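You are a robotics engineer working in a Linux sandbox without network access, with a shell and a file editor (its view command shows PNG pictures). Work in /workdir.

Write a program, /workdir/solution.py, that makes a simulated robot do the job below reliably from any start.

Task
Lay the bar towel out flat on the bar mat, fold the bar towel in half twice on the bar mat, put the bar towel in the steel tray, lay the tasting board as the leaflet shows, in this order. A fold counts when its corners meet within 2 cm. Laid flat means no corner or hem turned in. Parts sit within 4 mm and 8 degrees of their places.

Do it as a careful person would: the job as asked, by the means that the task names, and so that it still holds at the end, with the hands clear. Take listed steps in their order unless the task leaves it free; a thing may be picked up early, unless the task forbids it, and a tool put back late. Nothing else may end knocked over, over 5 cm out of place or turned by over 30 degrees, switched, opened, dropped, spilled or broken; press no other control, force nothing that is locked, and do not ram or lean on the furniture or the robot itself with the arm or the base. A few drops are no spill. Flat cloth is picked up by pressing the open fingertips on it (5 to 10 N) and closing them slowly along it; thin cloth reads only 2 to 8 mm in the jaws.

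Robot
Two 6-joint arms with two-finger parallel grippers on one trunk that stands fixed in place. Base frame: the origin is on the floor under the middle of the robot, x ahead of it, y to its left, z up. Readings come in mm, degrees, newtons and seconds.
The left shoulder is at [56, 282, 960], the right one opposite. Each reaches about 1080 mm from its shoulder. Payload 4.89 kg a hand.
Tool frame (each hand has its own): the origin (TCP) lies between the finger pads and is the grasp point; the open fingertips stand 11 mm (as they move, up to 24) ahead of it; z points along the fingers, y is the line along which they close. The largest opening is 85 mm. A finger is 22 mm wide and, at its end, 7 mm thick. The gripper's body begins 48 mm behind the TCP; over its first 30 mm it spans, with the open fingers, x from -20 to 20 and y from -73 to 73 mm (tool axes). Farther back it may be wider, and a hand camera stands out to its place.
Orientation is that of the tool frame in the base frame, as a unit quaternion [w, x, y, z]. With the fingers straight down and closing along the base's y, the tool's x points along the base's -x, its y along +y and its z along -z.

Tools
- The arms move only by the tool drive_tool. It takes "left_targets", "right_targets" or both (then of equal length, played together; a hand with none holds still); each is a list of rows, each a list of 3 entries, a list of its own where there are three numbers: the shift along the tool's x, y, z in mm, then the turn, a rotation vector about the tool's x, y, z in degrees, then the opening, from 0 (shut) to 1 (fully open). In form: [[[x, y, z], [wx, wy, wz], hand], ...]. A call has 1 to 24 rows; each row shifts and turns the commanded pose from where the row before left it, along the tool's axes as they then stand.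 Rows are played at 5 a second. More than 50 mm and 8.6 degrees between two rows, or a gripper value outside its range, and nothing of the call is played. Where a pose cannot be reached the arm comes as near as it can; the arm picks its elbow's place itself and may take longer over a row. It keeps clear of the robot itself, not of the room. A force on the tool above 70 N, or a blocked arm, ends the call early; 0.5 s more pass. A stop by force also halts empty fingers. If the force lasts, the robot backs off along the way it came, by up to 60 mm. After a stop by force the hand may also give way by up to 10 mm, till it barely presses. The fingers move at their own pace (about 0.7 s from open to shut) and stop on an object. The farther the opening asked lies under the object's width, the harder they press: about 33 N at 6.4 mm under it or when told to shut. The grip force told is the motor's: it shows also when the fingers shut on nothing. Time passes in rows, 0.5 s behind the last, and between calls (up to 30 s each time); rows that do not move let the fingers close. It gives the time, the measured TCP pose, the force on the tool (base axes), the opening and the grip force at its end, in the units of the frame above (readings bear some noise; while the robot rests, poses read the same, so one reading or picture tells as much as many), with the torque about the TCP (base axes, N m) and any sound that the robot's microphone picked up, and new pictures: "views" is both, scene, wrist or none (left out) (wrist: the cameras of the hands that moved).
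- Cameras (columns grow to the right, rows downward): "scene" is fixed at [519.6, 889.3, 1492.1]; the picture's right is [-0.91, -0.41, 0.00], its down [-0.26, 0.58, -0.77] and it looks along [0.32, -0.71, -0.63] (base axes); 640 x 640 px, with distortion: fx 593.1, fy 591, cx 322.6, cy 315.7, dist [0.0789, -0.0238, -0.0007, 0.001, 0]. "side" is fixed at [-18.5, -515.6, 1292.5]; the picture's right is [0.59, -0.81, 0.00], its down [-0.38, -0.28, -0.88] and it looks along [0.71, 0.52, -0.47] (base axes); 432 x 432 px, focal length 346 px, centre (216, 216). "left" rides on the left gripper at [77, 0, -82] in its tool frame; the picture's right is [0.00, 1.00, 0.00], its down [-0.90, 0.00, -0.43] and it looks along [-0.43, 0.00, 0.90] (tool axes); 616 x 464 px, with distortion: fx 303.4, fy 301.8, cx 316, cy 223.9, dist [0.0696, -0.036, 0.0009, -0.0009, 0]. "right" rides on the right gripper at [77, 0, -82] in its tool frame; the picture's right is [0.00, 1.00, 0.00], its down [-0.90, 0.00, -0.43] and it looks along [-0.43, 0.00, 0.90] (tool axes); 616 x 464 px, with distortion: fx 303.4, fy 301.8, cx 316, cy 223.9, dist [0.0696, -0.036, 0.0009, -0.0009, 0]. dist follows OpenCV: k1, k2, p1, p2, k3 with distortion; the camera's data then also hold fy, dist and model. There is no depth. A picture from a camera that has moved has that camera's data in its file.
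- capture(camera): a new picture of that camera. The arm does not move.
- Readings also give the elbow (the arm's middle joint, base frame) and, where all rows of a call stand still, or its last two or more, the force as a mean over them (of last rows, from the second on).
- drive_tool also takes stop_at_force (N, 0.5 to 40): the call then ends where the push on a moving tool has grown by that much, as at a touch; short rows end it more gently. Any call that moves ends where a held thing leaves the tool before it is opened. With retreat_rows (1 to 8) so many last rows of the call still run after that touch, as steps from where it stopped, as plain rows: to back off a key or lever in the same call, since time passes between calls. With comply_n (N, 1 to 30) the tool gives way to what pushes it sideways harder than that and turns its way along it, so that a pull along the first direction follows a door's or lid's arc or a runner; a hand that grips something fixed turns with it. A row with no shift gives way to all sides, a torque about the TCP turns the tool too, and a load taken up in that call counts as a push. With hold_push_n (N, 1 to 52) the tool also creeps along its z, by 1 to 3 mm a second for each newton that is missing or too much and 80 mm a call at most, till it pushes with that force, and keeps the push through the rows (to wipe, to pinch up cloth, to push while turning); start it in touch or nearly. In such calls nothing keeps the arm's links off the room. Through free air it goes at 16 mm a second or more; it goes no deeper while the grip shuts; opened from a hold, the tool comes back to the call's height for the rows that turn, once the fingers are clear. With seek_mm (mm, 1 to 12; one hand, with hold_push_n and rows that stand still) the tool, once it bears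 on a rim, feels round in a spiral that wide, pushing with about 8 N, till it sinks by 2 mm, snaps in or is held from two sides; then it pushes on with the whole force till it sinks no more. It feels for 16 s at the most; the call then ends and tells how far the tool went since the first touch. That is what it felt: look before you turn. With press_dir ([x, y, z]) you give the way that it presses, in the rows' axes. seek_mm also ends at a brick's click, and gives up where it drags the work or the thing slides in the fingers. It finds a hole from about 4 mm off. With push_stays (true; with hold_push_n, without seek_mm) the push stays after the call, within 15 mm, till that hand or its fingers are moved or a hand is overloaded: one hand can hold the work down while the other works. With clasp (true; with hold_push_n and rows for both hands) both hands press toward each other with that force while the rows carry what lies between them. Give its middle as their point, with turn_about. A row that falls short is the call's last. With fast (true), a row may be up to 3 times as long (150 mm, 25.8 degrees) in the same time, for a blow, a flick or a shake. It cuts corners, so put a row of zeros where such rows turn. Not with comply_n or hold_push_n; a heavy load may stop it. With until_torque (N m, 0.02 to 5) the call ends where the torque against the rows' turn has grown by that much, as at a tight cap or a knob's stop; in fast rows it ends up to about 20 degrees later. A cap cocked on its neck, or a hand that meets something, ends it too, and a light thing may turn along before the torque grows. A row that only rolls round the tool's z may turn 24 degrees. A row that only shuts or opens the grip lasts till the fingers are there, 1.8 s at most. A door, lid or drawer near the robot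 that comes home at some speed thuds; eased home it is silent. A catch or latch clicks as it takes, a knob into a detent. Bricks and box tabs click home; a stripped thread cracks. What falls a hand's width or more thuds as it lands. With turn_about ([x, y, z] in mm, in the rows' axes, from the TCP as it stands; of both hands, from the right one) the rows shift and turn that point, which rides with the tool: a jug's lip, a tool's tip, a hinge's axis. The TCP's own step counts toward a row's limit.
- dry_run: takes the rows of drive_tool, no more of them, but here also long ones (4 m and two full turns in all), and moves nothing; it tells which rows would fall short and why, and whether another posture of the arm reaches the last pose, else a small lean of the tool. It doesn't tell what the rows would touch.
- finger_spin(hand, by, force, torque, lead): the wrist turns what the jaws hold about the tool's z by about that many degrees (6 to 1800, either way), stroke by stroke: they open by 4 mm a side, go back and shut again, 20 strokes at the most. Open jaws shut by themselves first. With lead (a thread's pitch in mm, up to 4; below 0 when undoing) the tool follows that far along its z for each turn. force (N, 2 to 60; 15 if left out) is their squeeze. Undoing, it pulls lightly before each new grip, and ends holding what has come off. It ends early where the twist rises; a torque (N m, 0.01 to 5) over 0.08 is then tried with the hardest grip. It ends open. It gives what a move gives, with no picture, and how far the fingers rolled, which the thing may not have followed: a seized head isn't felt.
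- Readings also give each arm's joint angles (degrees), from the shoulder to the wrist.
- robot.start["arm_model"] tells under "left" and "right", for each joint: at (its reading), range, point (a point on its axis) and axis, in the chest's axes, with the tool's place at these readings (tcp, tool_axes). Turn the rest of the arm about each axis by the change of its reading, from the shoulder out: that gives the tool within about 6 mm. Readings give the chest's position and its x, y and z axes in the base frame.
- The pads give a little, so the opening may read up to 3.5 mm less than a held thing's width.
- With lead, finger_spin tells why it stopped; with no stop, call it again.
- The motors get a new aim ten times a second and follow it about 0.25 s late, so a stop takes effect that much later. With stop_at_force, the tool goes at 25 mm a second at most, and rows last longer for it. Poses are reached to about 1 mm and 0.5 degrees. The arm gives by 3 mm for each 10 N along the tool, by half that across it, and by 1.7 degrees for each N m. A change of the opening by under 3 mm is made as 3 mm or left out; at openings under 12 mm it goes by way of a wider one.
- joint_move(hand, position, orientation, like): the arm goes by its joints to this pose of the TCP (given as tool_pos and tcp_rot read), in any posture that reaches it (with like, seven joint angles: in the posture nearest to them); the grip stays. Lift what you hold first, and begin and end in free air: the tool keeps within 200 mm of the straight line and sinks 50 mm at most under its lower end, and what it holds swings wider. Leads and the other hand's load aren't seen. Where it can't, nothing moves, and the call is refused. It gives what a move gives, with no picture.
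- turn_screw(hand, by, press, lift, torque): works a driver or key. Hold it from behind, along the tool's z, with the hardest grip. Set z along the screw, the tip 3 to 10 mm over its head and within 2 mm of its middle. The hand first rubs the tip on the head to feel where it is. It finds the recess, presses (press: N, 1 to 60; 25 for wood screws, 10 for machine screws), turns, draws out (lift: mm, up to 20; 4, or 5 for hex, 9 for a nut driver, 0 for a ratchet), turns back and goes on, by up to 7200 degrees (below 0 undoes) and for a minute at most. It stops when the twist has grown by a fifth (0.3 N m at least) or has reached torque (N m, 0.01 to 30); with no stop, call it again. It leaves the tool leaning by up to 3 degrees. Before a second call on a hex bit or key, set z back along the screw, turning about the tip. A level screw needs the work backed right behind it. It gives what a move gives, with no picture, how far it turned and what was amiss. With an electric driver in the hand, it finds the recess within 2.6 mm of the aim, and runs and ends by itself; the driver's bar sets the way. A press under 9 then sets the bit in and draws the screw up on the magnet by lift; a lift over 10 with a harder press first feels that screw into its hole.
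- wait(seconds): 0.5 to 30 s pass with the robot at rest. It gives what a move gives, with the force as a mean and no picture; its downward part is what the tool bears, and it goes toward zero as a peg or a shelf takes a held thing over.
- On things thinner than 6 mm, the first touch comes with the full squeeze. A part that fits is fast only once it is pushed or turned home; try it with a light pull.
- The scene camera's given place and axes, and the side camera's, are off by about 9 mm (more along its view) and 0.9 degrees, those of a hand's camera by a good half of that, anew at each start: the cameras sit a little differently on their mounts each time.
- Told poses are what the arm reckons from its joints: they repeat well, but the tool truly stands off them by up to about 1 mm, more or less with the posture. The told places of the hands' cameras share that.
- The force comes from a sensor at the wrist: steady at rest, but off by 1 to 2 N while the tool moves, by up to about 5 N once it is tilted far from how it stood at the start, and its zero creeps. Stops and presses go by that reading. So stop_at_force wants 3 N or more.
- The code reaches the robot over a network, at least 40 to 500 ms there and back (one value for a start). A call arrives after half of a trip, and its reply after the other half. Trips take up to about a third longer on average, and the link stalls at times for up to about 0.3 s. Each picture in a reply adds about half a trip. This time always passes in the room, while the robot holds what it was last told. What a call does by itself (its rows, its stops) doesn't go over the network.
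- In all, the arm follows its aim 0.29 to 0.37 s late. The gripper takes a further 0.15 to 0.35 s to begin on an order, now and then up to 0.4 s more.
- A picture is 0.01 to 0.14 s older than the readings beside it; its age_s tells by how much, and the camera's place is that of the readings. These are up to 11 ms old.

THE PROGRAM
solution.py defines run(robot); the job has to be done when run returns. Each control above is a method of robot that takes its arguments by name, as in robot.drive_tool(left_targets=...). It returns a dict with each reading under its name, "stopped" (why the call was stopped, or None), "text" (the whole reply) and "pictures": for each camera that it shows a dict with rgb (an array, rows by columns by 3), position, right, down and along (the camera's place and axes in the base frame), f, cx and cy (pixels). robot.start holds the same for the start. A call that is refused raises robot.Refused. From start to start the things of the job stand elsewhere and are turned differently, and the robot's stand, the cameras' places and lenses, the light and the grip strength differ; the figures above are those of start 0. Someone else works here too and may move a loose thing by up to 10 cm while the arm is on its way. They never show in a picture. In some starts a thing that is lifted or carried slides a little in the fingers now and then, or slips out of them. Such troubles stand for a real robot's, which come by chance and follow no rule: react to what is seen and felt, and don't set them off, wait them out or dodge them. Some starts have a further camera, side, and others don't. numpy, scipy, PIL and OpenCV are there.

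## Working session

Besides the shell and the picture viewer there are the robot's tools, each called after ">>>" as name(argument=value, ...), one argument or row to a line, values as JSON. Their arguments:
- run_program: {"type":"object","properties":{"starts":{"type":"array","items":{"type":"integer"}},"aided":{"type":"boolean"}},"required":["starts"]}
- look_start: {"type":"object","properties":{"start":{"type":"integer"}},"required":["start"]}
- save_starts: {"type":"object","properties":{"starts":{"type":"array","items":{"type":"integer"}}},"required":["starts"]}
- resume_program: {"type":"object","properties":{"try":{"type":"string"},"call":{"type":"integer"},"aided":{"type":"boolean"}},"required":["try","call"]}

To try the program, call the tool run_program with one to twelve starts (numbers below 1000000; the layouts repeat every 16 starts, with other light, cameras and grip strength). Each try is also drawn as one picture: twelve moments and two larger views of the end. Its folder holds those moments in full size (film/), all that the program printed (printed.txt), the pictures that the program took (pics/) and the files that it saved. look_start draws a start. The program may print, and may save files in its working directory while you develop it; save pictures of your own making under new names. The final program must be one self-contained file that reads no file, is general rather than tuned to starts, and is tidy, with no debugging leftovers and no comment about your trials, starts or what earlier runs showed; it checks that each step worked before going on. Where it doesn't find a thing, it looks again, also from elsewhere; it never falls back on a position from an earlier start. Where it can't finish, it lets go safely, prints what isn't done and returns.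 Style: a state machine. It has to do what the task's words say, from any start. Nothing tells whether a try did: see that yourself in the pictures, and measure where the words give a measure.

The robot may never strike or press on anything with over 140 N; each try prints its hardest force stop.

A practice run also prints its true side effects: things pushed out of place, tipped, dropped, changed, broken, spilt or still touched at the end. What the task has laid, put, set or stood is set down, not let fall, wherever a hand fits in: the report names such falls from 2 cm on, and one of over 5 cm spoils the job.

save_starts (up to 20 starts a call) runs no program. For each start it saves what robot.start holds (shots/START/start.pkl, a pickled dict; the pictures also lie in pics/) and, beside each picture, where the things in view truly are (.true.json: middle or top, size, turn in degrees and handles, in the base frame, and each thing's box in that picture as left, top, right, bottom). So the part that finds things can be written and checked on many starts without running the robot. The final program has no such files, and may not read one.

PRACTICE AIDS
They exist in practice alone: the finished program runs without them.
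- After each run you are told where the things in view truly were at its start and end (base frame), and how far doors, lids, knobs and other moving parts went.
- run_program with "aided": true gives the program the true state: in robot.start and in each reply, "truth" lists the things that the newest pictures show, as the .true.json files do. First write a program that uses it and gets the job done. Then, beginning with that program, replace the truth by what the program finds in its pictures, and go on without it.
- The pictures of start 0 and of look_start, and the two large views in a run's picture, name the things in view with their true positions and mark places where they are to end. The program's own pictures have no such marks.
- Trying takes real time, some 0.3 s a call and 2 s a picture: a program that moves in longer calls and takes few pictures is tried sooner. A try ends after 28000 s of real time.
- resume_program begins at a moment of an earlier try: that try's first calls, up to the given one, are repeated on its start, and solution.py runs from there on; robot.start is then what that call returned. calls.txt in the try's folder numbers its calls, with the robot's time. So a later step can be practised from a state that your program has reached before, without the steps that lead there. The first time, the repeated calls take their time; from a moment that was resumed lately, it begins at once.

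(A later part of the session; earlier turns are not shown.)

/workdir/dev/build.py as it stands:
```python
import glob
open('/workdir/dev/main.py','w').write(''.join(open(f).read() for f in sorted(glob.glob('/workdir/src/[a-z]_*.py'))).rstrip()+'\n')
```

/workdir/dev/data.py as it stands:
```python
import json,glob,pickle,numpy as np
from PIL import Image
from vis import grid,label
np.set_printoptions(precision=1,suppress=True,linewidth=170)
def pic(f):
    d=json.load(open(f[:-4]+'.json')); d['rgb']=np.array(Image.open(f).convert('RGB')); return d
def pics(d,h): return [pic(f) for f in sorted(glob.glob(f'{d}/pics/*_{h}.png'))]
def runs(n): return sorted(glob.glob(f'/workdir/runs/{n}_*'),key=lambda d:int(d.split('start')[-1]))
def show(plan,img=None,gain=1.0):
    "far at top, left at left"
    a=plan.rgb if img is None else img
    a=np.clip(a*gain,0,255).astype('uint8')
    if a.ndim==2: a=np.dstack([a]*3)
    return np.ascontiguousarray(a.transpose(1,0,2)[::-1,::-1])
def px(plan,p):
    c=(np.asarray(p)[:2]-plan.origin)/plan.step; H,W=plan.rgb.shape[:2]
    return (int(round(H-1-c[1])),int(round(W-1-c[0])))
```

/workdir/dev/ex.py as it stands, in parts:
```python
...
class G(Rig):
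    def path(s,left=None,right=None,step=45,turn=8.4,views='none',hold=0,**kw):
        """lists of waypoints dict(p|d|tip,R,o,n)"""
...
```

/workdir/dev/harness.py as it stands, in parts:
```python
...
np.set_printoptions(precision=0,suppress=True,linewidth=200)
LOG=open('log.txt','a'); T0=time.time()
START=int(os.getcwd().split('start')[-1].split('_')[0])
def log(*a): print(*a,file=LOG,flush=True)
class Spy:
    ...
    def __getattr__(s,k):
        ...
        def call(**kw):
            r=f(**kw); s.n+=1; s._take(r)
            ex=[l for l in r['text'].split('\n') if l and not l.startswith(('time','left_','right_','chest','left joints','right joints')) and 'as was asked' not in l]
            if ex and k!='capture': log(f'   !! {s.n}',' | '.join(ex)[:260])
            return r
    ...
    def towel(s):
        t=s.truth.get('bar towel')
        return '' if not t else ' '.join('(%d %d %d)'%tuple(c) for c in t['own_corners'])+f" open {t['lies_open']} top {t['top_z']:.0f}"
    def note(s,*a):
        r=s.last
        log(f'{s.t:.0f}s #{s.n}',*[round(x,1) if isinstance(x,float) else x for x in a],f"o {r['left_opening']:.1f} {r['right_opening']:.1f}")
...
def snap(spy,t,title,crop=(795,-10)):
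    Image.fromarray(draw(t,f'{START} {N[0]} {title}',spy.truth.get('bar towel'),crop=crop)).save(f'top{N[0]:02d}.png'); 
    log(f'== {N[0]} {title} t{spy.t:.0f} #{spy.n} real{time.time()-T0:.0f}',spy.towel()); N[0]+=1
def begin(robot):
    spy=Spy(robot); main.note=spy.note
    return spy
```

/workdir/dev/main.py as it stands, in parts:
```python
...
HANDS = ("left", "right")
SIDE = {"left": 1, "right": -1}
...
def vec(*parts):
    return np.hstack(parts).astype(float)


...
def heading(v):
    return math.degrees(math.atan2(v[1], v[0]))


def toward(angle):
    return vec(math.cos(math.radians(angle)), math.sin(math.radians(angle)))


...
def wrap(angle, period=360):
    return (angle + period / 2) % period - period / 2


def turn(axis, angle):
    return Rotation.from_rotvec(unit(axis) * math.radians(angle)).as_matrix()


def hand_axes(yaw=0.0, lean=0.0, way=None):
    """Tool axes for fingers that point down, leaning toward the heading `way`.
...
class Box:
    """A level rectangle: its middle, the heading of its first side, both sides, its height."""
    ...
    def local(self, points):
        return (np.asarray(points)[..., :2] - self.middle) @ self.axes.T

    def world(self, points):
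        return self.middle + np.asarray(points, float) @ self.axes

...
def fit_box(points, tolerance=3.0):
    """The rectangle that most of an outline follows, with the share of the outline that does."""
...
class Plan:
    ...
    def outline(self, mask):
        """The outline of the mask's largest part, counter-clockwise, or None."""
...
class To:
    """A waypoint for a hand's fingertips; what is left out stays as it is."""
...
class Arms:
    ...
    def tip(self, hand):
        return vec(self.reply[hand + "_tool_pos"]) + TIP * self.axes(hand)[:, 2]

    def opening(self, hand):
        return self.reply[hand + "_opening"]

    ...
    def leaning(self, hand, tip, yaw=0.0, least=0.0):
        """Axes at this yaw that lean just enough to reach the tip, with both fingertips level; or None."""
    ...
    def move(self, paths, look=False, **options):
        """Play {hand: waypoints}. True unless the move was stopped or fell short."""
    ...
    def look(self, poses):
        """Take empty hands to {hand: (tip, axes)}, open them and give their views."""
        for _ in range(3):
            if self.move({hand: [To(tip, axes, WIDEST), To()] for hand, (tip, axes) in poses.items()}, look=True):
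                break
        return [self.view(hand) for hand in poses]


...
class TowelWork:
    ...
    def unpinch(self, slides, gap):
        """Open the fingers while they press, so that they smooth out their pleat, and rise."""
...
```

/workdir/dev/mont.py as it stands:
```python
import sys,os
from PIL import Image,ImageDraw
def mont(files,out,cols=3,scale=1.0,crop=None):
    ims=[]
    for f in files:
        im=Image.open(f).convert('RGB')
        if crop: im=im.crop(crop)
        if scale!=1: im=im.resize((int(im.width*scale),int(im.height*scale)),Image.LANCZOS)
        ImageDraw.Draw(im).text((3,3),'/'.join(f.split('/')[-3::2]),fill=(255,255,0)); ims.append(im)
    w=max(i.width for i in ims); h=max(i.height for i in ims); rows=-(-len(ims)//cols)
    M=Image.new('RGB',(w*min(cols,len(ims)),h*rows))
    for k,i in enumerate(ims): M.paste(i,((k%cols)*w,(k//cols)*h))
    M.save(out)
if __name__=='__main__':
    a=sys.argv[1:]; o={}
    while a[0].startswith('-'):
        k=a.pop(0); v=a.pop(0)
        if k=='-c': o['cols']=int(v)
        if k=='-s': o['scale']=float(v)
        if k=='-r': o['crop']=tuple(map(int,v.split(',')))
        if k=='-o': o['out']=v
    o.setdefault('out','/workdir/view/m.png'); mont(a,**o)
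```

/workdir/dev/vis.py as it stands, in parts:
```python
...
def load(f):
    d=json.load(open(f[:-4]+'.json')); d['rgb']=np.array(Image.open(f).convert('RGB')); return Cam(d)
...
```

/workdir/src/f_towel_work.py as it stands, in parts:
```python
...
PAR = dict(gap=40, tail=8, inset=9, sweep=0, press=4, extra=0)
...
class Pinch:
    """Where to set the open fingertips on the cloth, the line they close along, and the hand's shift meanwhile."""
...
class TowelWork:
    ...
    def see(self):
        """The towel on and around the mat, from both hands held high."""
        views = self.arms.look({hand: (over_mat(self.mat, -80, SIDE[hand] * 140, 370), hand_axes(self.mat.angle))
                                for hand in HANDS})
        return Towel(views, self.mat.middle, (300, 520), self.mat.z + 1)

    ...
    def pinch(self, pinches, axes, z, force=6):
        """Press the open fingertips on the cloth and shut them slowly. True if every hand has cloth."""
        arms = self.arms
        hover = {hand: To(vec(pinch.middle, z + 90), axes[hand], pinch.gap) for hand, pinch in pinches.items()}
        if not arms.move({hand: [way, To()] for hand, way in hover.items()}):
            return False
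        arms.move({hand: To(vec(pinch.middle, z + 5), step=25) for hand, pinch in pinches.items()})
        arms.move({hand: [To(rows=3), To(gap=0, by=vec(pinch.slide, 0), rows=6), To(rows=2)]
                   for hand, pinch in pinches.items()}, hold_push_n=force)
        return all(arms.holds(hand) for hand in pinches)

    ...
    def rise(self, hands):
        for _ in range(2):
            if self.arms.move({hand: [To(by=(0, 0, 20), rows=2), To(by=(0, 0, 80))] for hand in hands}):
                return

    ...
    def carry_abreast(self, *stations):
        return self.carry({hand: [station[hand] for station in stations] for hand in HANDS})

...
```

```bash
cd /workdir; cat > src/g_fold.py <<'E'
class Folding(TowelWork):
    def pair(self, middle, angle, span, up, splay=10.0, tilt=0.0, **pace):
        """A waypoint for each hand on a line across the heading `angle`, closing along that heading.

        The hands lean apart by `splay` and point toward the heading by `tilt`.
        """
        line = toward(angle + 90)
        return {hand: To(vec(middle + SIDE[hand] * line * span / 2, self.mat.z + up),
                         turn(vec(-line, 0), tilt) @ hand_axes(angle - SIDE[hand] * 90, splay), **pace)
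                for hand in HANDS}

    def stroke(self, starts, shifts, force=3):
        """Press shut fingertips on the cloth and draw them along the mat."""
        arms, mat = self.arms, self.mat
        axes = {hand: arms.leaning(hand, vec(starts[hand] + np.maximum(shifts[hand], 0), mat.z + 70), mat.angle) for hand in starts}
        if any(way is None for way in axes.values()):
            return False
        arms.move({hand: [To(vec(starts[hand], mat.z + 70), axes[hand], 0), To(rows=2), To(vec(starts[hand], mat.z + 6), step=25)]
                   for hand in starts})
        arms.move({hand: [To(rows=4), To(by=vec(shifts[hand], 0), step=4), To()] for hand in starts}, hold_push_n=force)
        self.rise(starts)

    def draw_out(self, start, angle, span, depth, splay):
        """Lower cloth that hangs `depth` from both hands so that it lies from `start` back against the heading."""
        back = -toward(angle)
        tilt = PAR['tilt']
        return self.carry_abreast(
            self.pair(start, angle, span, depth + 20, splay, tilt, step=30),
            self.pair(start, angle, span, depth + 20, splay, tilt, rows=3),
            self.pair(start + back * 22, angle, span, depth - 5, splay, tilt, step=12),
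            self.pair(start + back * (depth * 0.55 + 15), angle, span, depth * 0.5, splay, tilt, step=15),
            self.pair(start + back * (depth + PAR['over']), angle, span, 13, splay, tilt, step=15))

    def let_go(self, angle):
        arms = self.arms
        arms.move({hand: [To(gap=20, by=(0, 0, 2), rows=2), To(rows=3), To(by=-35 * arms.axes(hand)[:, 2], rows=4), To(by=(0, 0, 70))]
                   for hand in HANDS})

    def take_line(self, middle, angle, span, splay, gap, force=7, slide=0):
        poses = self.pair(middle, angle, span, 0, splay)
        pinches = {hand: Pinch(way.tip[:2], toward(angle), gap, toward(angle) * slide) for hand, way in poses.items()}
        return self.pinch(pinches, {hand: way.axes for hand, way in poses.items()}, self.mat.z + 2, force)

    def fold(self, box, angle_after, splay):
        """Lift the cloth along the middle line across the box's first side, and lay it down doubled."""
        span, depth = box.size[1] - 2 * PAR['finset'], box.size[0] / 2
        ok = self.take_line(box.middle, box.angle, span, splay, PAR['fgap'], PAR['fforce'])
        note('crease', ok)
        if not ok:
            return False
        hang = depth - PAR['fgap'] / 2 + 5
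        if not self.carry_abreast(self.pair(box.middle, box.angle, span, hang + 20, splay, step=20)):
            return False
        note('lifted')
        start = self.mat.middle + (-20, 0) + toward(angle_after) * (depth / 2 + PAR['over'])
        ok = self.draw_out(start, angle_after, span, hang, splay)
        note('laid', ok)
        self.let_go(angle_after)
        return ok


E
sed -i 's/^PAR = .*/PAR = dict(gap=40, tail=8, inset=9, sweep=0, press=4, extra=0, tilt=30, over=20, finset=14, fgap=46, fforce=7)/' src/f_towel_work.py
python3 dev/build.py
cat >> dev/harness.py <<'E'
def resumed(robot,cal):
    if 'arm_model' not in robot.start: robot.start['arm_model']=pickle.load(open('/workdir/shots/0/start.pkl','rb'))['arm_model']
    spy=begin(robot); arms=Arms(spy)
    mat,arms.mounts,arms.balance=pickle.load(open(cal,'rb'))
    return spy,arms,mat
def facing(box,angle):
    "the same box, its first side the one nearest to this heading"
    k=round(wrap(angle-box.angle)/90)
    return Box(box.middle,wrap(box.angle+90*k),box.size[::-1] if k%2 else box.size,box.z)
E
cat > solution.py <<'E'
import sys
sys.path.insert(0,'/workdir/dev')
from harness import *
def run(robot):
    spy,arms,mat=resumed(robot,'/workdir/runs/010_start65/cal.pkl')
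    w=Folding(arms,mat)
    t=w.see(); snap(spy,t,'start')
    box=facing(fit_box(t.outline)[0],0); log(box)
    for sx in (1,-1):
        st={};sh={}
        for h in HANDS:
            c=box.world(box.size/2*(sx,SIDE[h])); c=t.outline[np.linalg.norm(t.outline-c,axis=1).argmin()]
            st[h]=c-vec(sx*14,SIDE[h]*12)@box.axes
            sh[h]=vec(sx*5,SIDE[h]*((250-abs(box.local(c)[1])*2)/2+8))@box.axes
        w.stroke(st,sh)
    t=w.see(); snap(spy,t,'smoothed')
    box=facing(fit_box(t.outline)[0],0); log(box)
    w.fold(box,45,0)
    t=w.see(); snap(spy,t,'fold1')
    box=facing(fit_box(t.outline)[0],-45); log(box)
    w.fold(box,0,10)
    t=w.see(); snap(spy,t,'fold2')
    box=facing(fit_box(t.outline)[0],0); log(box)
    span=box.size[1]-30
    ok=w.take_line(box.world((-box.size[0]/2+34,0)),box.angle,span,10,46,7,slide=23); spy.note('packet',ok)
    w.carry_abreast(w.pair(box.middle,0,span,130,15,20,step=20)); spy.note('up'); spy.capture(camera='scene')
    ok=w.draw_out(vec(797,-375),0,span,100,25); spy.note('in',ok)
    w.let_go(0)
    arms.move({'left':To(vec(700,130,1100),hand_axes())})
    v=arms.look({'right':(vec(680,-375,1000),hand_axes())}); log(spy.towel())
E
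```

```text
(no output)
```

>>> resume_program(
  try="010_start65",
  call=50,
  aided=true,
)

```text
start 65: the program ran to its end; ended at 224 s after 30 calls; force stops 0; side effects: none; picture: runs/011_start65/film.png
truly, at the start (base frame, mm): bar towel middle [945.0, -341.0, 761.0], its own corners [[885.0, -362.0, 741.0], [950.0, -431.0, 759.0], [985.0, -422.0, 744.0], [872.0, -274.0, 741.0]], 20% lying open; bar mat top [800.0, -10.0, 744.0], turned -90.0 degrees; towel tray top [725.0, -375.0, 744.0], turned -90.0 degrees; yellow taster glass middle [930.0, 329.0, 776.0], turned -81.0 degrees; yellow name block middle [849.0, 390.0, 756.0], turned -112.0 degrees; red taster glass middle [944.0, 486.0, 776.0], turned -79.0 degrees; red name block middle [800.0, 247.0, 756.0], turned -99.0 degrees; black taster glass middle [954.0, 247.0, 776.0], turned -100.0 degrees; black name block middle [843.0, 460.0, 756.0], turned -49.0 degrees; blue taster glass middle [951.0, 413.0, 776.0], turned -109.0 degrees; blue name block middle [820.0, 312.0, 756.0], turned -109.0 degrees; steel tray middle [725.0, -375.0, 751.0], turned -90.0 degrees
truly, at the end (base frame, mm): bar towel middle [727.0, -387.0, 759.0], its own corners [[741.0, -418.0, 745.0], [746.0, -277.0, 754.0], [760.0, -280.0, 745.0], [728.0, -461.0, 745.0]], 30% lying open; bar mat top [800.0, -10.0, 744.0], turned -90.0 degrees; towel tray top [725.0, -376.0, 744.0], turned -90.0 degrees; yellow taster glass middle [930.0, 329.0, 776.0], turned -81.0 degrees; yellow name block middle [849.0, 390.0, 756.0], turned -112.0 degrees; red taster glass middle [944.0, 486.0, 776.0], turned -79.0 degrees; red name block middle [800.0, 247.0, 756.0], turned -99.0 degrees; black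 taster glass middle [954.0, 247.0, 776.0], turned -100.0 degrees; black name block middle [843.0, 460.0, 756.0], turned -49.0 degrees; blue taster glass middle [951.0, 413.0, 776.0], turned -109.0 degrees; blue name block middle [820.0, 312.0, 756.0], turned -109.0 degrees; steel tray middle [725.0, -376.0, 751.0], turned -90.0 degrees; tasting board middle [705.0, 370.0, 755.0], turned -90.0 degrees
```

```bash
cd /workdir; cat runs/011_start65/log.txt; python3 dev/mont.py -c 4 -s 0.85 runs/011_start65/top0*.png
```

```text
== 0 start t136 #1 real343 (950 -133 747) (955 93 746) (624 110 747) (621 -145 745) open 0.95 top 760
Box(middle=array([788., -25.]), angle=np.float64(-1.8913430359686174), size=array([339., 248.]), z=0.0)
== 1 smoothed t155 #8 real386 (942 -166 745) (964 81 747) (629 109 745) (620 -150 745) open 0.98 top 761
Box(middle=array([792., -30.]), angle=np.float64(-2.919059148754684), size=array([337., 253.]), z=0.0)
   !! 11 stopped in row 7 (right hand): the held thing left the tool; the commanded pose is now the measured one
163s #11 crease True o 14.7 23.1
== 2 fold1 t169 #13 real422 (778 -183 745) (912 9 747) (677 20 745) (766 -170 745) open 0.43 top 804
Box(middle=array([785., -46.]), angle=np.float64(-0.9719529114253476), size=array([216., 129.]), z=0.0)
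184s #16 crease True o 11.1 7.1
186s #17 lifted o 10.1 2.7
190s #18 laid True o 8.0 2.7
== 3 fold2 t196 #20 real530 (817 -144 745) (828 56 745) (765 -44 746) (788 -127 745) open 0.35 top 782
Box(middle=array([798., -44.]), angle=np.float64(-1.1865624370571197), size=array([136., 211.]), z=0.0)
205s #23 packet True o 2.7 3.6
207s #24 up o 2.3 3.1
214s #27 in True o 2.3 3.1
(741 -418 745) (746 -277 754) (760 -280 745) (728 -461 745) open 0.3 top 792
```

View /workdir/view/m.png

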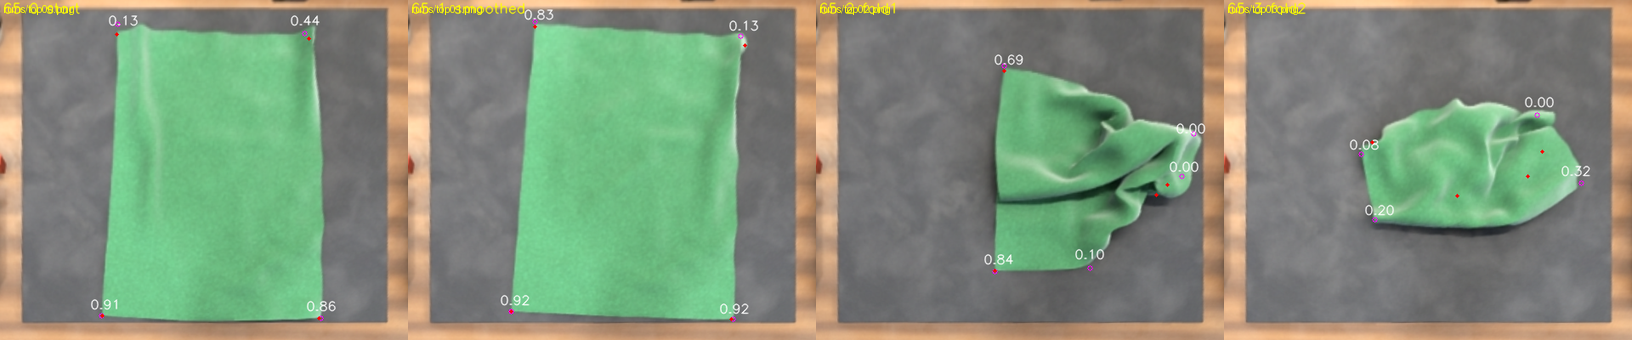

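```bash
cd /workdir; python3 - <<'E'
import re
s=open('dev/harness.py').read()
s=s.replace("            if ex and k!='capture'","            if k!='capture': print(s.n,f\"{s.t:.1f}\",k,*[f\"{h[0]} {np.array(r[h+'_tool_pos'])} o{r[h+'_opening']:.1f} g{r[h+'_grip_force']:.0f} f{np.array(r[h+'_ft_force'])}\" for h in HANDS],r['stopped'] or '',file=CALLS,flush=True)\n            if ex and k!='capture'")
s=s.replace("LOG=open('log.txt','a');","LOG=open('log.txt','a'); CALLS=open('spy.txt','a');")
open('dev/harness.py','w').write(s)
s=open('src/f_towel_work.py').read()
s=s.replace("""        arms.move({hand: [To(rows=3), To(gap=0, by=vec(pinch.slide, 0), rows=6), To(rows=2)]
                   for hand, pinch in pinches.items()}, hold_push_n=force)
""","""        if not arms.move({hand: [To(rows=3), To(gap=0, by=vec(pinch.slide, 0), rows=6), To(rows=2)]
                          for hand, pinch in pinches.items()}, hold_push_n=force):
            arms.move({hand: To(gap=0, rows=4) for hand in pinches}, hold_push_n=force)
""")
open('src/f_towel_work.py','w').write(s)
E
python3 dev/build.py; ls runs/011_start65/film; python3 dev/mont.py -c 4 -s 0.7 runs/011_start65/film/0[2-9]*.png
```

```text
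00_0s.png
01_19s.png
02_31s.png
03_54s.png
04_76s.png
05_88s.png
06_107s.png
07_126s.png
08_152s.png
09_184s.png
10_207s.png
11_224s.png
```

View /workdir/view/m.png

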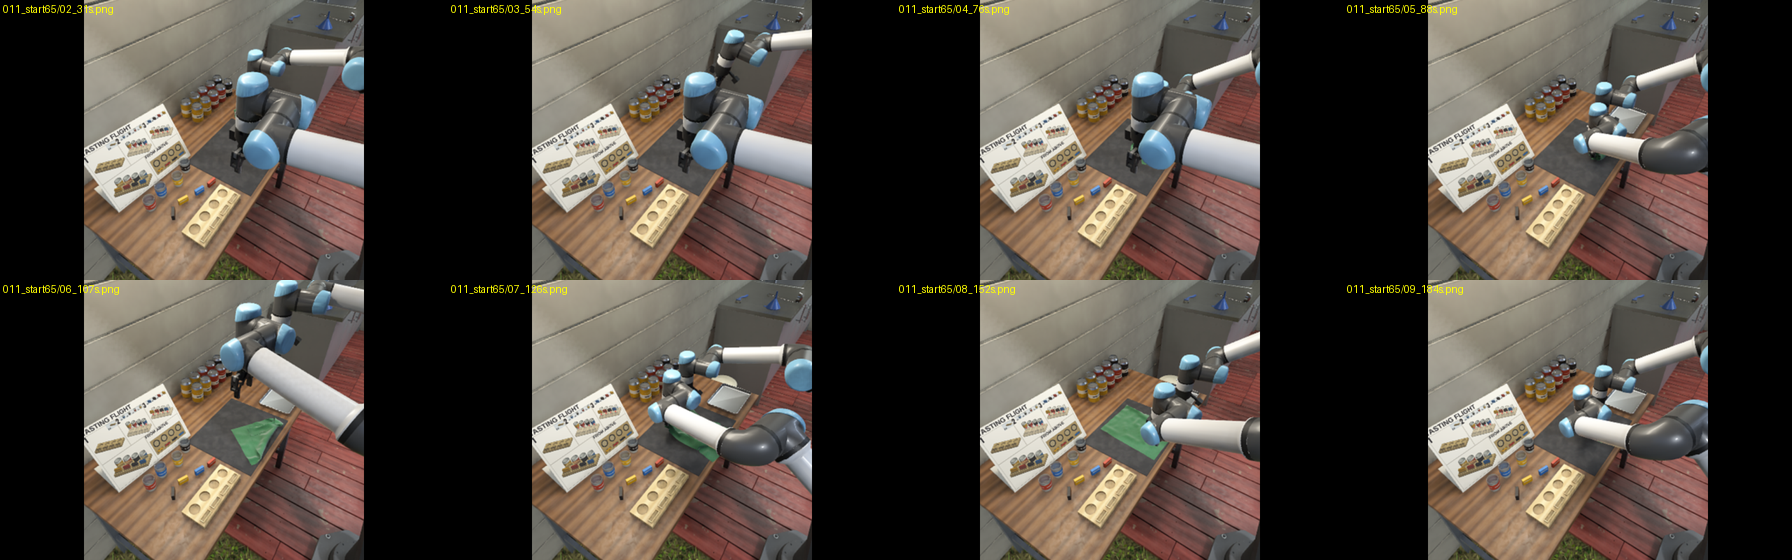

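```bash
cd /workdir; cat > solution.py <<'E'
import sys
sys.path.insert(0,'/workdir/dev')
from harness import *
def run(robot):
    spy,arms,mat=resumed(robot,'/workdir/runs/010_start65/cal.pkl')
    w=Folding(arms,mat)
    t=w.see(); snap(spy,t,'start')
    for sx in (1,-1,0):
        box=facing(fit_box(t.outline)[0],0); log(box)
        st={};sh={}
        for h in HANDS:
            c=box.world(box.size/2*(sx,SIDE[h])); c=t.outline[np.linalg.norm(t.outline-c,axis=1).argmin()]
            st[h]=c-vec(sx*14,SIDE[h]*12)@box.axes
            sh[h]=vec(sx*5,SIDE[h]*((250-abs(box.local(c)[1])*2)/2+10))@box.axes
        w.stroke(st,sh)
    t=w.see(); snap(spy,t,'smoothed')
    box=facing(fit_box(t.outline)[0],0); log(box)
    if not w.fold(box,45,0): return
    t=w.see(); snap(spy,t,'fold1')
    box=facing(fit_box(t.outline)[0],-45); log(box)
    if not w.fold(box,0,10): return
    t=w.see(); snap(spy,t,'fold2')
E
```

```text
(no output)
```

>>> resume_program(
  try="010_start65",
  call=50,
  aided=true,
)

```text
start 65: the program ran to its end; ended at 218 s after 26 calls; force stops 0; side effects: none; picture: runs/012_start65/film.png
truly, at the start (base frame, mm): bar towel middle [945.0, -341.0, 761.0], its own corners [[885.0, -362.0, 741.0], [950.0, -431.0, 759.0], [985.0, -422.0, 744.0], [872.0, -274.0, 741.0]], 20% lying open; bar mat top [800.0, -10.0, 744.0], turned -90.0 degrees; towel tray top [725.0, -375.0, 744.0], turned -90.0 degrees; yellow taster glass middle [930.0, 329.0, 776.0], turned -81.0 degrees; yellow name block middle [849.0, 390.0, 756.0], turned -112.0 degrees; red taster glass middle [944.0, 486.0, 776.0], turned -79.0 degrees; red name block middle [800.0, 247.0, 756.0], turned -99.0 degrees; black taster glass middle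 [954.0, 247.0, 776.0], turned -100.0 degrees; black name block middle [843.0, 460.0, 756.0], turned -49.0 degrees; blue taster glass middle [951.0, 413.0, 776.0], turned -109.0 degrees; blue name block middle [820.0, 312.0, 756.0], turned -109.0 degrees; steel tray middle [725.0, -375.0, 751.0], turned -90.0 degrees
truly, at the end (base frame, mm): bar towel middle [795.0, -36.0, 758.0], its own corners [[842.0, 69.0, 745.0], [847.0, 59.0, 745.0], [764.0, -19.0, 745.0], [853.0, -46.0, 750.0]], 27% lying open; bar mat top [800.0, -10.0, 744.0], turned -90.0 degrees; towel tray top [725.0, -375.0, 744.0], turned -90.0 degrees; yellow taster glass middle [930.0, 329.0, 776.0], turned -81.0 degrees; yellow name block middle [849.0, 390.0, 756.0], turned -112.0 degrees; red taster glass middle [944.0, 486.0, 776.0], turned -79.0 degrees; red name block middle [800.0, 247.0, 756.0], turned -99.0 degrees; black taster glass middle [954.0, 247.0, 776.0], turned -100.0 degrees; black name block middle [843.0, 460.0, 756.0], turned -49.0 degrees; blue taster glass middle [951.0, 413.0, 776.0], turned -109.0 degrees; blue name block middle [820.0, 312.0, 756.0], turned -109.0 degrees
```

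```bash
cd /workdir; cat runs/012_start65/log.txt; tail -n +9 runs/012_start65/spy.txt; python3 dev/mont.py -c 4 -s 0.85 runs/012_start65/top0*.png
```

```text
== 0 start t136 #1 real7 (950 -133 747) (955 93 746) (624 110 747) (621 -145 745) open 0.95 top 760
Box(middle=array([788., -25.]), angle=np.float64(-1.9084984327151062), size=array([339., 248.]), z=0.0)
Box(middle=array([788., -25.]), angle=np.float64(-1.9084984327151062), size=array([339., 248.]), z=0.0)
Box(middle=array([788., -25.]), angle=np.float64(-1.9084984327151062), size=array([339., 248.]), z=0.0)
== 1 smoothed t162 #11 real65 (937 -171 745) (966 77 747) (631 109 745) (619 -149 745) open 0.98 top 761
Box(middle=array([792., -32.]), angle=np.float64(-4.165827716654832), size=array([337., 258.]), z=0.0)
175s #14 crease True o 2.3 6.1
178s #15 lifted o 2.3 2.3
185s #17 laid True o 2.3 2.3
== 2 fold1 t192 #19 real156 (929 -39 749) (751 140 750) (741 143 745) (922 -40 748) open 0.52 top 758
Box(middle=array([785.,  -6.]), angle=np.float64(-44.11924683739488), size=array([263., 167.]), z=0.0)
204s #22 crease True o 2.3 4.0
206s #23 lifted o 2.3 2.1
212s #24 laid True o 2.3 2.1
== 3 fold2 t218 #26 real246 (842 69 745) (847 59 745) (764 -19 745) (853 -46 750) open 0.27 top 791
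9 157.7 drive_tool l [792.  96. 769.] o0.0 g21 f[-1. -4.  4.] r [ 784. -148.  770.] o0.0 g24 f[-1.  3.  3.] 
10 159.2 drive_tool l [792.  96. 866.] o0.0 g21 f[-1. -1. -0.] r [ 784. -148.  868.] o0.0 g24 f[ 0. -0. -0.] 
11 161.6 drive_tool l [ 721.  128. 1137.] o85.3 g0 f[-0.  0. -0.] r [ 721. -150. 1135.] o85.3 g0 f[ 1.  1. -0.] 
12 165.4 drive_tool l [802.  83. 856.] o46.4 g0 f[-0. -0.  1.] r [ 785. -147.  857.] o45.6 g0 f[0. 0. 0.] 
13 166.9 drive_tool l [800.  82. 772.] o46.4 g0 f[-0. -0. -0.] r [ 784. -147.  772.] o45.6 g0 f[ 0. -0.  0.] 
14 175.2 drive_tool l [800.  82. 769.] o2.3 g29 f[-5. -0.  8.] r [ 784. -146.  770.] o6.1 g4 f[1. 1. 7.] 
15 177.8 drive_tool l [801.  83. 932.] o2.3 g29 f[-0.  0. -1.] r [ 783. -146.  931.] o2.3 g29 f[ 0.  0. -0.] 
16 183.3 drive_tool l [666.  37. 801.] o2.3 g28 f[-1. -0.  1.] r [ 829. -126.  802.] o2.3 g29 f[0. 1. 0.] 
17 184.7 drive_tool l [645.  15. 775.] o2.3 g29 f[-0. -0.  1.] r [ 807. -148.  775.] o2.3 g29 f[0. 0. 0.] 
18 187.6 drive_tool l [632.   3. 877.] o20.4 g0 f[-1. -1.  0.] r [ 794. -160.  878.] o20.4 g0 f[0. 0. 0.] 
19 191.9 drive_tool l [ 720.  129. 1135.] o85.3 g0 f[-0. -0. -1.] r [ 721. -150. 1135.] o85.3 g0 f[0. 0. 0.] 
20 197.3 drive_tool l [837.  48. 857.] o45.6 g0 f[-1. -0.  0.] r [733. -59. 856.] o45.1 g0 f[1. 0. 0.] 
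21 198.9 drive_tool l [837.  48. 772.] o45.6 g0 f[-1.  0. -0.] r [734. -59. 772.] o45.1 g0 f[0. 1. 0.] 
22 204.0 drive_tool l [836.  46. 771.] o2.3 g21 f[-2. -0.  7.] r [735. -58. 771.] o4.0 g24 f[1. 2. 8.] 
23 206.1 drive_tool l [836.  47. 894.] o2.3 g21 f[-3. -3. -1.] r [733. -58. 895.] o2.1 g18 f[ 3.  3. -0.] 
24 211.7 drive_tool l [722.  62. 775.] o2.3 g21 f[-2. -2. -0.] r [722. -85. 775.] o2.1 g17 f[1. 3. 1.] 
25 214.6 drive_tool l [705.  68. 876.] o20.4 g0 f[-2. -1.  0.] r [704. -91. 876.] o19.9 g0 f[0. 0. 0.] 
26 218.0 drive_tool l [ 720.  131. 1135.] o85.3 g0 f[-1.  0. -0.] r [ 720. -151. 1136.] o84.8 g0 f[0. 1. 0.] 
```

View /workdir/view/m.png

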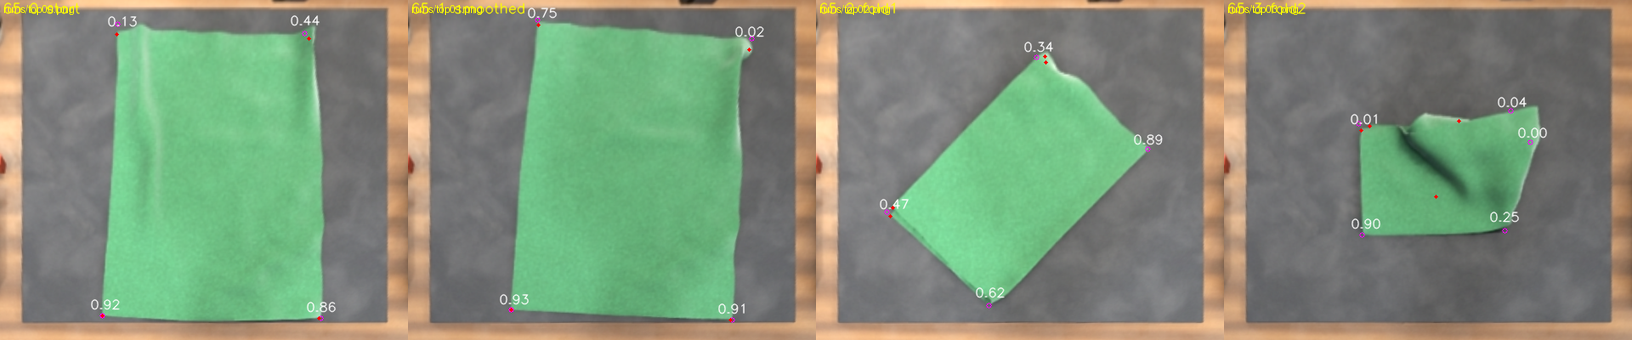

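```bash
cd /workdir; sed -n 66,72p runs/012_start65/calls.txt; cat > solution.py <<'E'
import sys
sys.path.insert(0,'/workdir/dev')
from harness import *
def run(robot):
    spy,arms,mat=resumed(robot,'/workdir/runs/010_start65/cal.pkl')
    w=Folding(arms,mat)
    t=w.see(); snap(spy,t,'start')
    box=facing(fit_box(t.outline)[0],-45); log(box)
    arms.move({'right':To(vec(600,-330,1100),hand_axes())})
    h='left'
    for (u,v,force,splay,gap) in ((-70,35,15,0,46),(70,35,30,0,46),(0,-10,10,0,70),(-70,-40,20,15,46),(70,-40,3,0,46)):
        ax=hand_axes(box.angle-90,splay); p=Pinch(box.world((u,v)),toward(box.angle),gap,np.zeros(2))
        w.pinch({h:p},{h:ax},mat.z+2,force); o1=arms.opening(h); z=arms.tip(h)[2]
        arms.move({h:[To(by=(0,0,20),rows=3),To(rows=3)]},look=True)
        log(u,v,force,splay,gap,'o',o1,arms.opening(h),'z',round(z,1))
        arms.move({h:[To(by=(0,0,-16),rows=3)]})
        PAR['press']=3; w.unpinch({h:np.zeros(2)},gap)
    t=w.see(); snap(spy,t,'end')
E
```

```text
66 183.3 s drive_tool
67 184.7 s drive_tool
68 187.6 s drive_tool
69 191.9 s drive_tool
70 197.3 s drive_tool
71 198.9 s drive_tool
72 204.0 s drive_tool
```

>>> resume_program(
  try="012_start65",
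  call=69,
  aided=true,
)

```text
start 65: the program ran to its end; ended at 295 s after 39 calls; force stops 0; side effects: none; picture: runs/013_start65/film.png
truly, at the start (base frame, mm): bar towel middle [945.0, -341.0, 761.0], its own corners [[885.0, -362.0, 741.0], [950.0, -431.0, 759.0], [985.0, -422.0, 744.0], [872.0, -274.0, 741.0]], 20% lying open; bar mat top [800.0, -10.0, 744.0], turned -90.0 degrees; towel tray top [725.0, -375.0, 744.0], turned -90.0 degrees; yellow taster glass middle [930.0, 329.0, 776.0], turned -81.0 degrees; yellow name block middle [849.0, 390.0, 756.0], turned -112.0 degrees; red taster glass middle [944.0, 486.0, 776.0], turned -79.0 degrees; red name block middle [800.0, 247.0, 756.0], turned -99.0 degrees; black taster glass middle [954.0, 247.0, 776.0], turned -100.0 degrees; black name block middle [843.0, 460.0, 756.0], turned -49.0 degrees; blue taster glass middle [951.0, 413.0, 776.0], turned -109.0 degrees; blue name block middle [820.0, 312.0, 756.0], turned -109.0 degrees; steel tray middle [725.0, -375.0, 751.0], turned -90.0 degrees
truly, at the end (base frame, mm): bar towel middle [785.0, -2.0, 748.0], its own corners [[920.0, 5.0, 748.0], [753.0, 125.0, 749.0], [740.0, 142.0, 745.0], [925.0, -38.0, 750.0]], 48% lying open; bar mat top [800.0, -10.0, 744.0], turned -90.0 degrees; towel tray top [725.0, -375.0, 744.0], turned -90.0 degrees; yellow taster glass middle [930.0, 329.0, 776.0], turned -81.0 degrees; yellow name block middle [849.0, 390.0, 756.0], turned -112.0 degrees; red taster glass middle [944.0, 486.0, 776.0], turned -79.0 degrees; red name block middle [800.0, 247.0, 756.0], turned -99.0 degrees; black taster glass middle [954.0, 247.0, 776.0], turned -100.0 degrees; black name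 block middle [843.0, 460.0, 756.0], turned -49.0 degrees; blue taster glass middle [951.0, 413.0, 776.0], turned -109.0 degrees; blue name block middle [820.0, 312.0, 756.0], turned -109.0 degrees
```

```bash
cd /workdir; cat runs/013_start65/log.txt; ls runs/013_start65/pics/*left.png | tail -8; python3 dev/mont.py -c 4 -s 0.7 $(ls runs/013_start65/pics/*left.png | tail -6 | head -5) runs/013_start65/top0*.png
```

```text
== 0 start t193 #1 real171 (929 -39 749) (751 140 750) (741 143 745) (922 -40 748) open 0.52 top 758
Box(middle=array([785.,  -6.]), angle=np.float64(-44.09509823454448), size=array([263., 167.]), z=0.0)
-70 35 15 0 46 o 7.1 2.1 z 745.3
70 35 30 0 46 o 2.3 2.3 z 744.9
   !! 16 left hand out of reach, approached as far as the arm can: row 4 (row 4: joint 3 at its end (1 is at the shoulder); short by 20.0 mm and 0.0 degrees)
   !! 17 left hand out of reach, approached as far as the arm can: row 3 (row 3: joint 3 at its end (1 is at the shoulder); short by 40.0 mm and 0.0 degrees)
0 -10 10 0 70 o 4.0 3.1 z 745.2
-70 -40 20 15 46 o 4.8 2.3 z 747.6
70 -40 3 0 46 o 2.3 2.1 z 745.7
== 1 end t295 #39 real497 (920 5 748) (753 125 749) (740 142 745) (925 -38 750) open 0.48 top 762
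runs/013_start65/pics/096_left.png
runs/013_start65/pics/097_left.png
runs/013_start65/pics/103_left.png
runs/013_start65/pics/112_left.png
runs/013_start65/pics/121_left.png
runs/013_start65/pics/129_left.png
runs/013_start65/pics/137_left.png
runs/013_start65/pics/142_left.png
```

View /workdir/view/m.png

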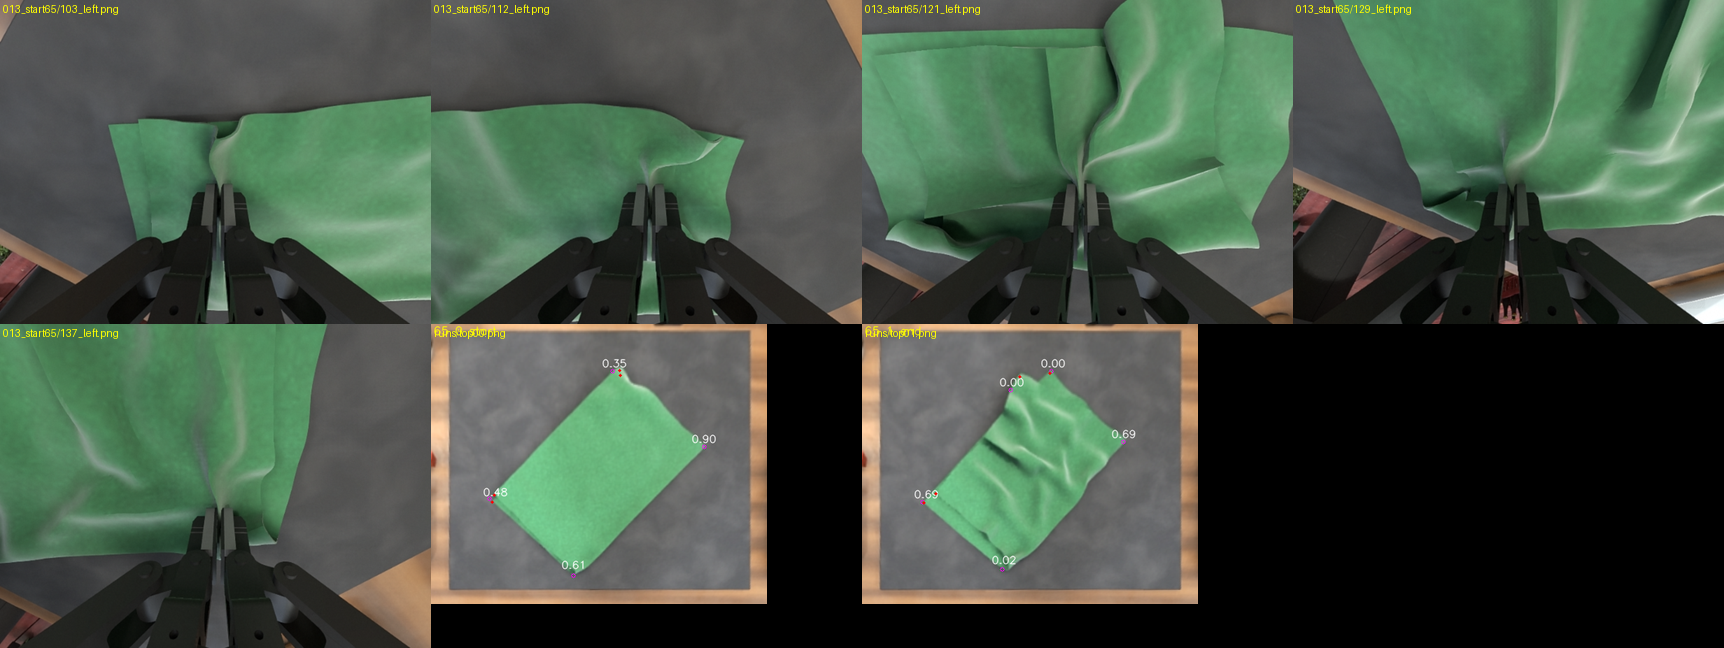

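```bash
cd /workdir; cat > solution.py <<'E'
import sys
sys.path.insert(0,'/workdir/dev')
from harness import *
def run(robot):
    spy,arms,mat=resumed(robot,'/workdir/runs/010_start65/cal.pkl')
    w=Folding(arms,mat)
    t=w.see(); snap(spy,t,'start')
    box=facing(fit_box(t.outline)[0],-45); log(box)
    arms.move({'right':To(vec(600,-330,1100),hand_axes())})
    h='left'
    def edge(u,v): 
        c=box.world((u,v)); return t.outline[np.linalg.norm(t.outline-c,axis=1).argmin()]
    def test(name,p,ax,force=5):
        w.pinch({h:p},{h:ax},mat.z+2,force); o1=arms.opening(h); z=arms.tip(h)[2]
        arms.move({h:[To(by=(0,0,25),rows=3),To(rows=3)]},look=True)
        log(name,'o',o1,arms.opening(h),'z',round(z,1))
        arms.move({h:[To(by=(0,0,-21),rows=3)]})
        PAR['press']=3; w.unpinch({h:-p.slide},p.gap)
    a,b=box.axes
    # protruding lower layer at the near short end: close along that end
    test('protrude',Pinch(edge(-130,-20)+a*(4+10),b,46,np.zeros(2)),hand_axes(box.angle,15))
    # scoops at the open edge
    for u,tilt in ((-55,0),(45,5)):
        test(f'scoop {tilt}',Pinch(edge(u,84)-b*12,b,50,-b*25),hand_axes(box.angle,tilt,box.angle-90))
    t=w.see(); snap(spy,t,'end')
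E
```

```text
(no output)
```

>>> resume_program(
  try="012_start65",
  call=69,
  aided=true,
)

```text
start 65: the program ran to its end; ended at 241 s after 24 calls; force stops 0; side effects: none; picture: runs/014_start65/film.png
truly, at the start (base frame, mm): bar towel middle [945.0, -341.0, 761.0], its own corners [[885.0, -362.0, 741.0], [950.0, -431.0, 759.0], [985.0, -422.0, 744.0], [872.0, -274.0, 741.0]], 20% lying open; bar mat top [800.0, -10.0, 744.0], turned -90.0 degrees; towel tray top [725.0, -375.0, 744.0], turned -90.0 degrees; yellow taster glass middle [930.0, 329.0, 776.0], turned -81.0 degrees; yellow name block middle [849.0, 390.0, 756.0], turned -112.0 degrees; red taster glass middle [944.0, 486.0, 776.0], turned -79.0 degrees; red name block middle [800.0, 247.0, 756.0], turned -99.0 degrees; black taster glass middle [954.0, 247.0, 776.0], turned -100.0 degrees; black name block middle [843.0, 460.0, 756.0], turned -49.0 degrees; blue taster glass middle [951.0, 413.0, 776.0], turned -109.0 degrees; blue name block middle [820.0, 312.0, 756.0], turned -109.0 degrees; steel tray middle [725.0, -375.0, 751.0], turned -90.0 degrees
truly, at the end (base frame, mm): bar towel middle [778.0, -4.0, 748.0], its own corners [[912.0, -25.0, 748.0], [751.0, 135.0, 747.0], [731.0, 130.0, 745.0], [909.0, -20.0, 749.0]], 46% lying open; bar mat top [800.0, -10.0, 744.0], turned -90.0 degrees; towel tray top [725.0, -375.0, 744.0], turned -90.0 degrees; yellow taster glass middle [930.0, 329.0, 776.0], turned -81.0 degrees; yellow name block middle [849.0, 390.0, 756.0], turned -112.0 degrees; red taster glass middle [944.0, 486.0, 776.0], turned -79.0 degrees; red name block middle [800.0, 247.0, 756.0], turned -99.0 degrees; black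 taster glass middle [954.0, 247.0, 776.0], turned -100.0 degrees; black name block middle [843.0, 460.0, 756.0], turned -49.0 degrees; blue taster glass middle [951.0, 413.0, 776.0], turned -109.0 degrees; blue name block middle [820.0, 312.0, 756.0], turned -109.0 degrees
```

```bash
cd /workdir; cat runs/014_start65/log.txt; python3 dev/mont.py -c 3 -s 0.8 $(ls runs/014_start65/pics/*left.png | tail -4 | head -3) runs/014_start65/top01.png
```

```text
== 0 start t193 #1 real9 (929 -39 749) (751 140 750) (741 143 745) (922 -40 748) open 0.52 top 758
Box(middle=array([785.,  -6.]), angle=np.float64(-44.10686988618488), size=array([263., 167.]), z=0.0)
protrude o 7.1 6.3 z 747.9
scoop 0 o 2.7 2.7 z 746.1
scoop 5 o 3.6 3.6 z 745.3
== 1 end t241 #24 real169 (912 -25 748) (751 135 747) (731 130 745) (909 -20 749) open 0.46 top 765
```

View /workdir/view/m.png

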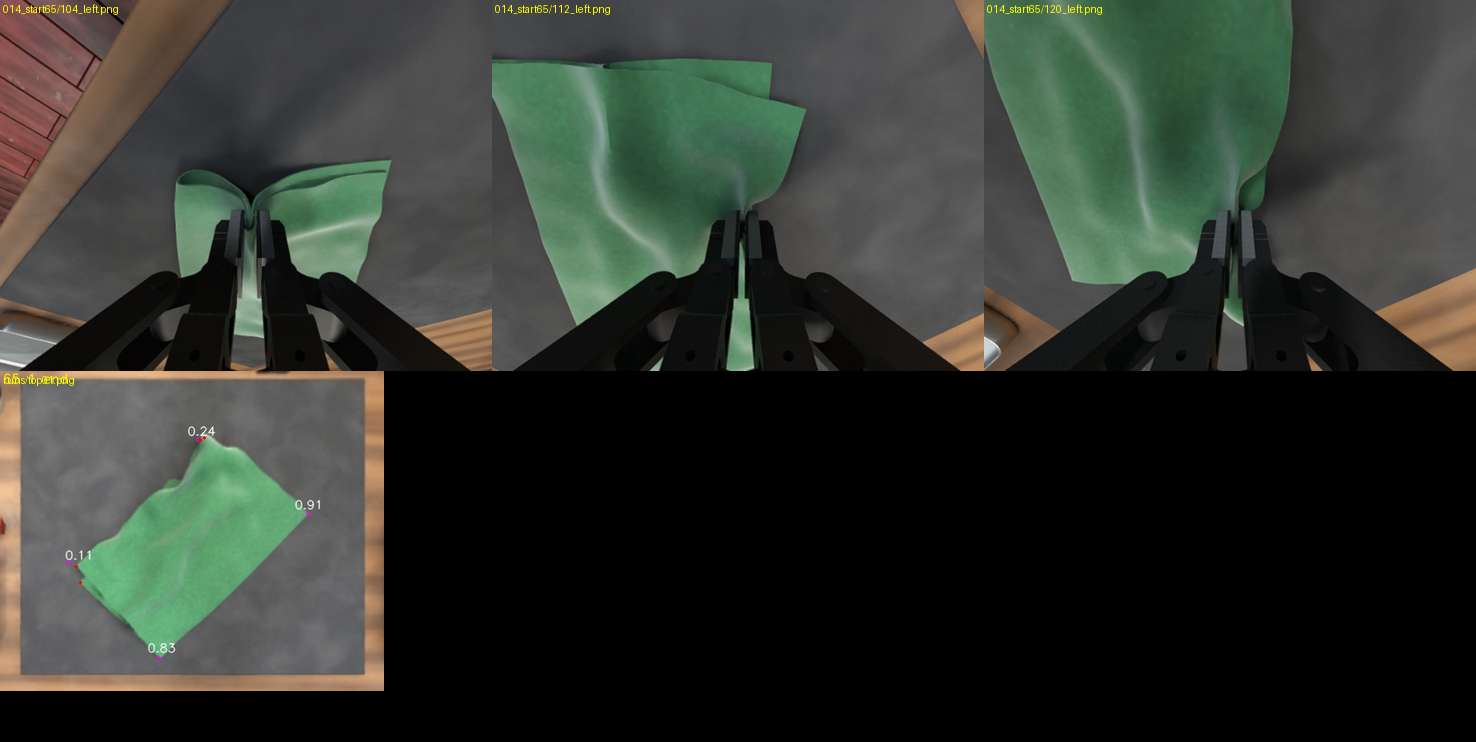

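```bash
cd /workdir; cat > solution.py <<'E'
import sys
sys.path.insert(0,'/workdir/dev')
from harness import *
def run(robot):
    spy,arms,mat=resumed(robot,'/workdir/runs/010_start65/cal.pkl')
    w=Folding(arms,mat)
    t=w.see(); snap(spy,t,'start')
    box=facing(fit_box(t.outline)[0],0); log(box); box.middle=box.world((7,0))
    if not w.fold(box,45,0): return
    t=w.see(); snap(spy,t,'fold1')
    box=facing(fit_box(t.outline)[0],-45); log(box)
    if not w.fold(box,0,15): return
    t=w.see(); snap(spy,t,'fold2')
    box=facing(fit_box(t.outline)[0],0); log(box)
    span=box.size[1]-40
    poses=w.pair(box.world((-box.size[0]/2+12,0)),box.angle,span,0,8,-4)
    ok=w.pinch({h:Pinch(p.tip[:2],box.axes[0],50,box.axes[0]*25) for h,p in poses.items()},{h:p.axes for h,p in poses.items()},mat.z+4,5); spy.note('packet',ok)
    arms.move({h:[To(by=(0,0,30),rows=3),To(rows=2)] for h in HANDS},look=True)
    w.carry_abreast(w.pair(box.middle,0,span,140,15,20,step=20)); spy.note('up'); spy.capture(camera='scene'); log(spy.towel())
    ok=w.draw_out(vec(797,-375),0,span,100,25); spy.note('in',ok)
    w.let_go(0)
    arms.move({'left':To(vec(700,130,1100),hand_axes())})
    v=arms.look({'right':(vec(680,-375,1000),hand_axes())}); log(spy.towel())
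E
```

```text
(no output)
```

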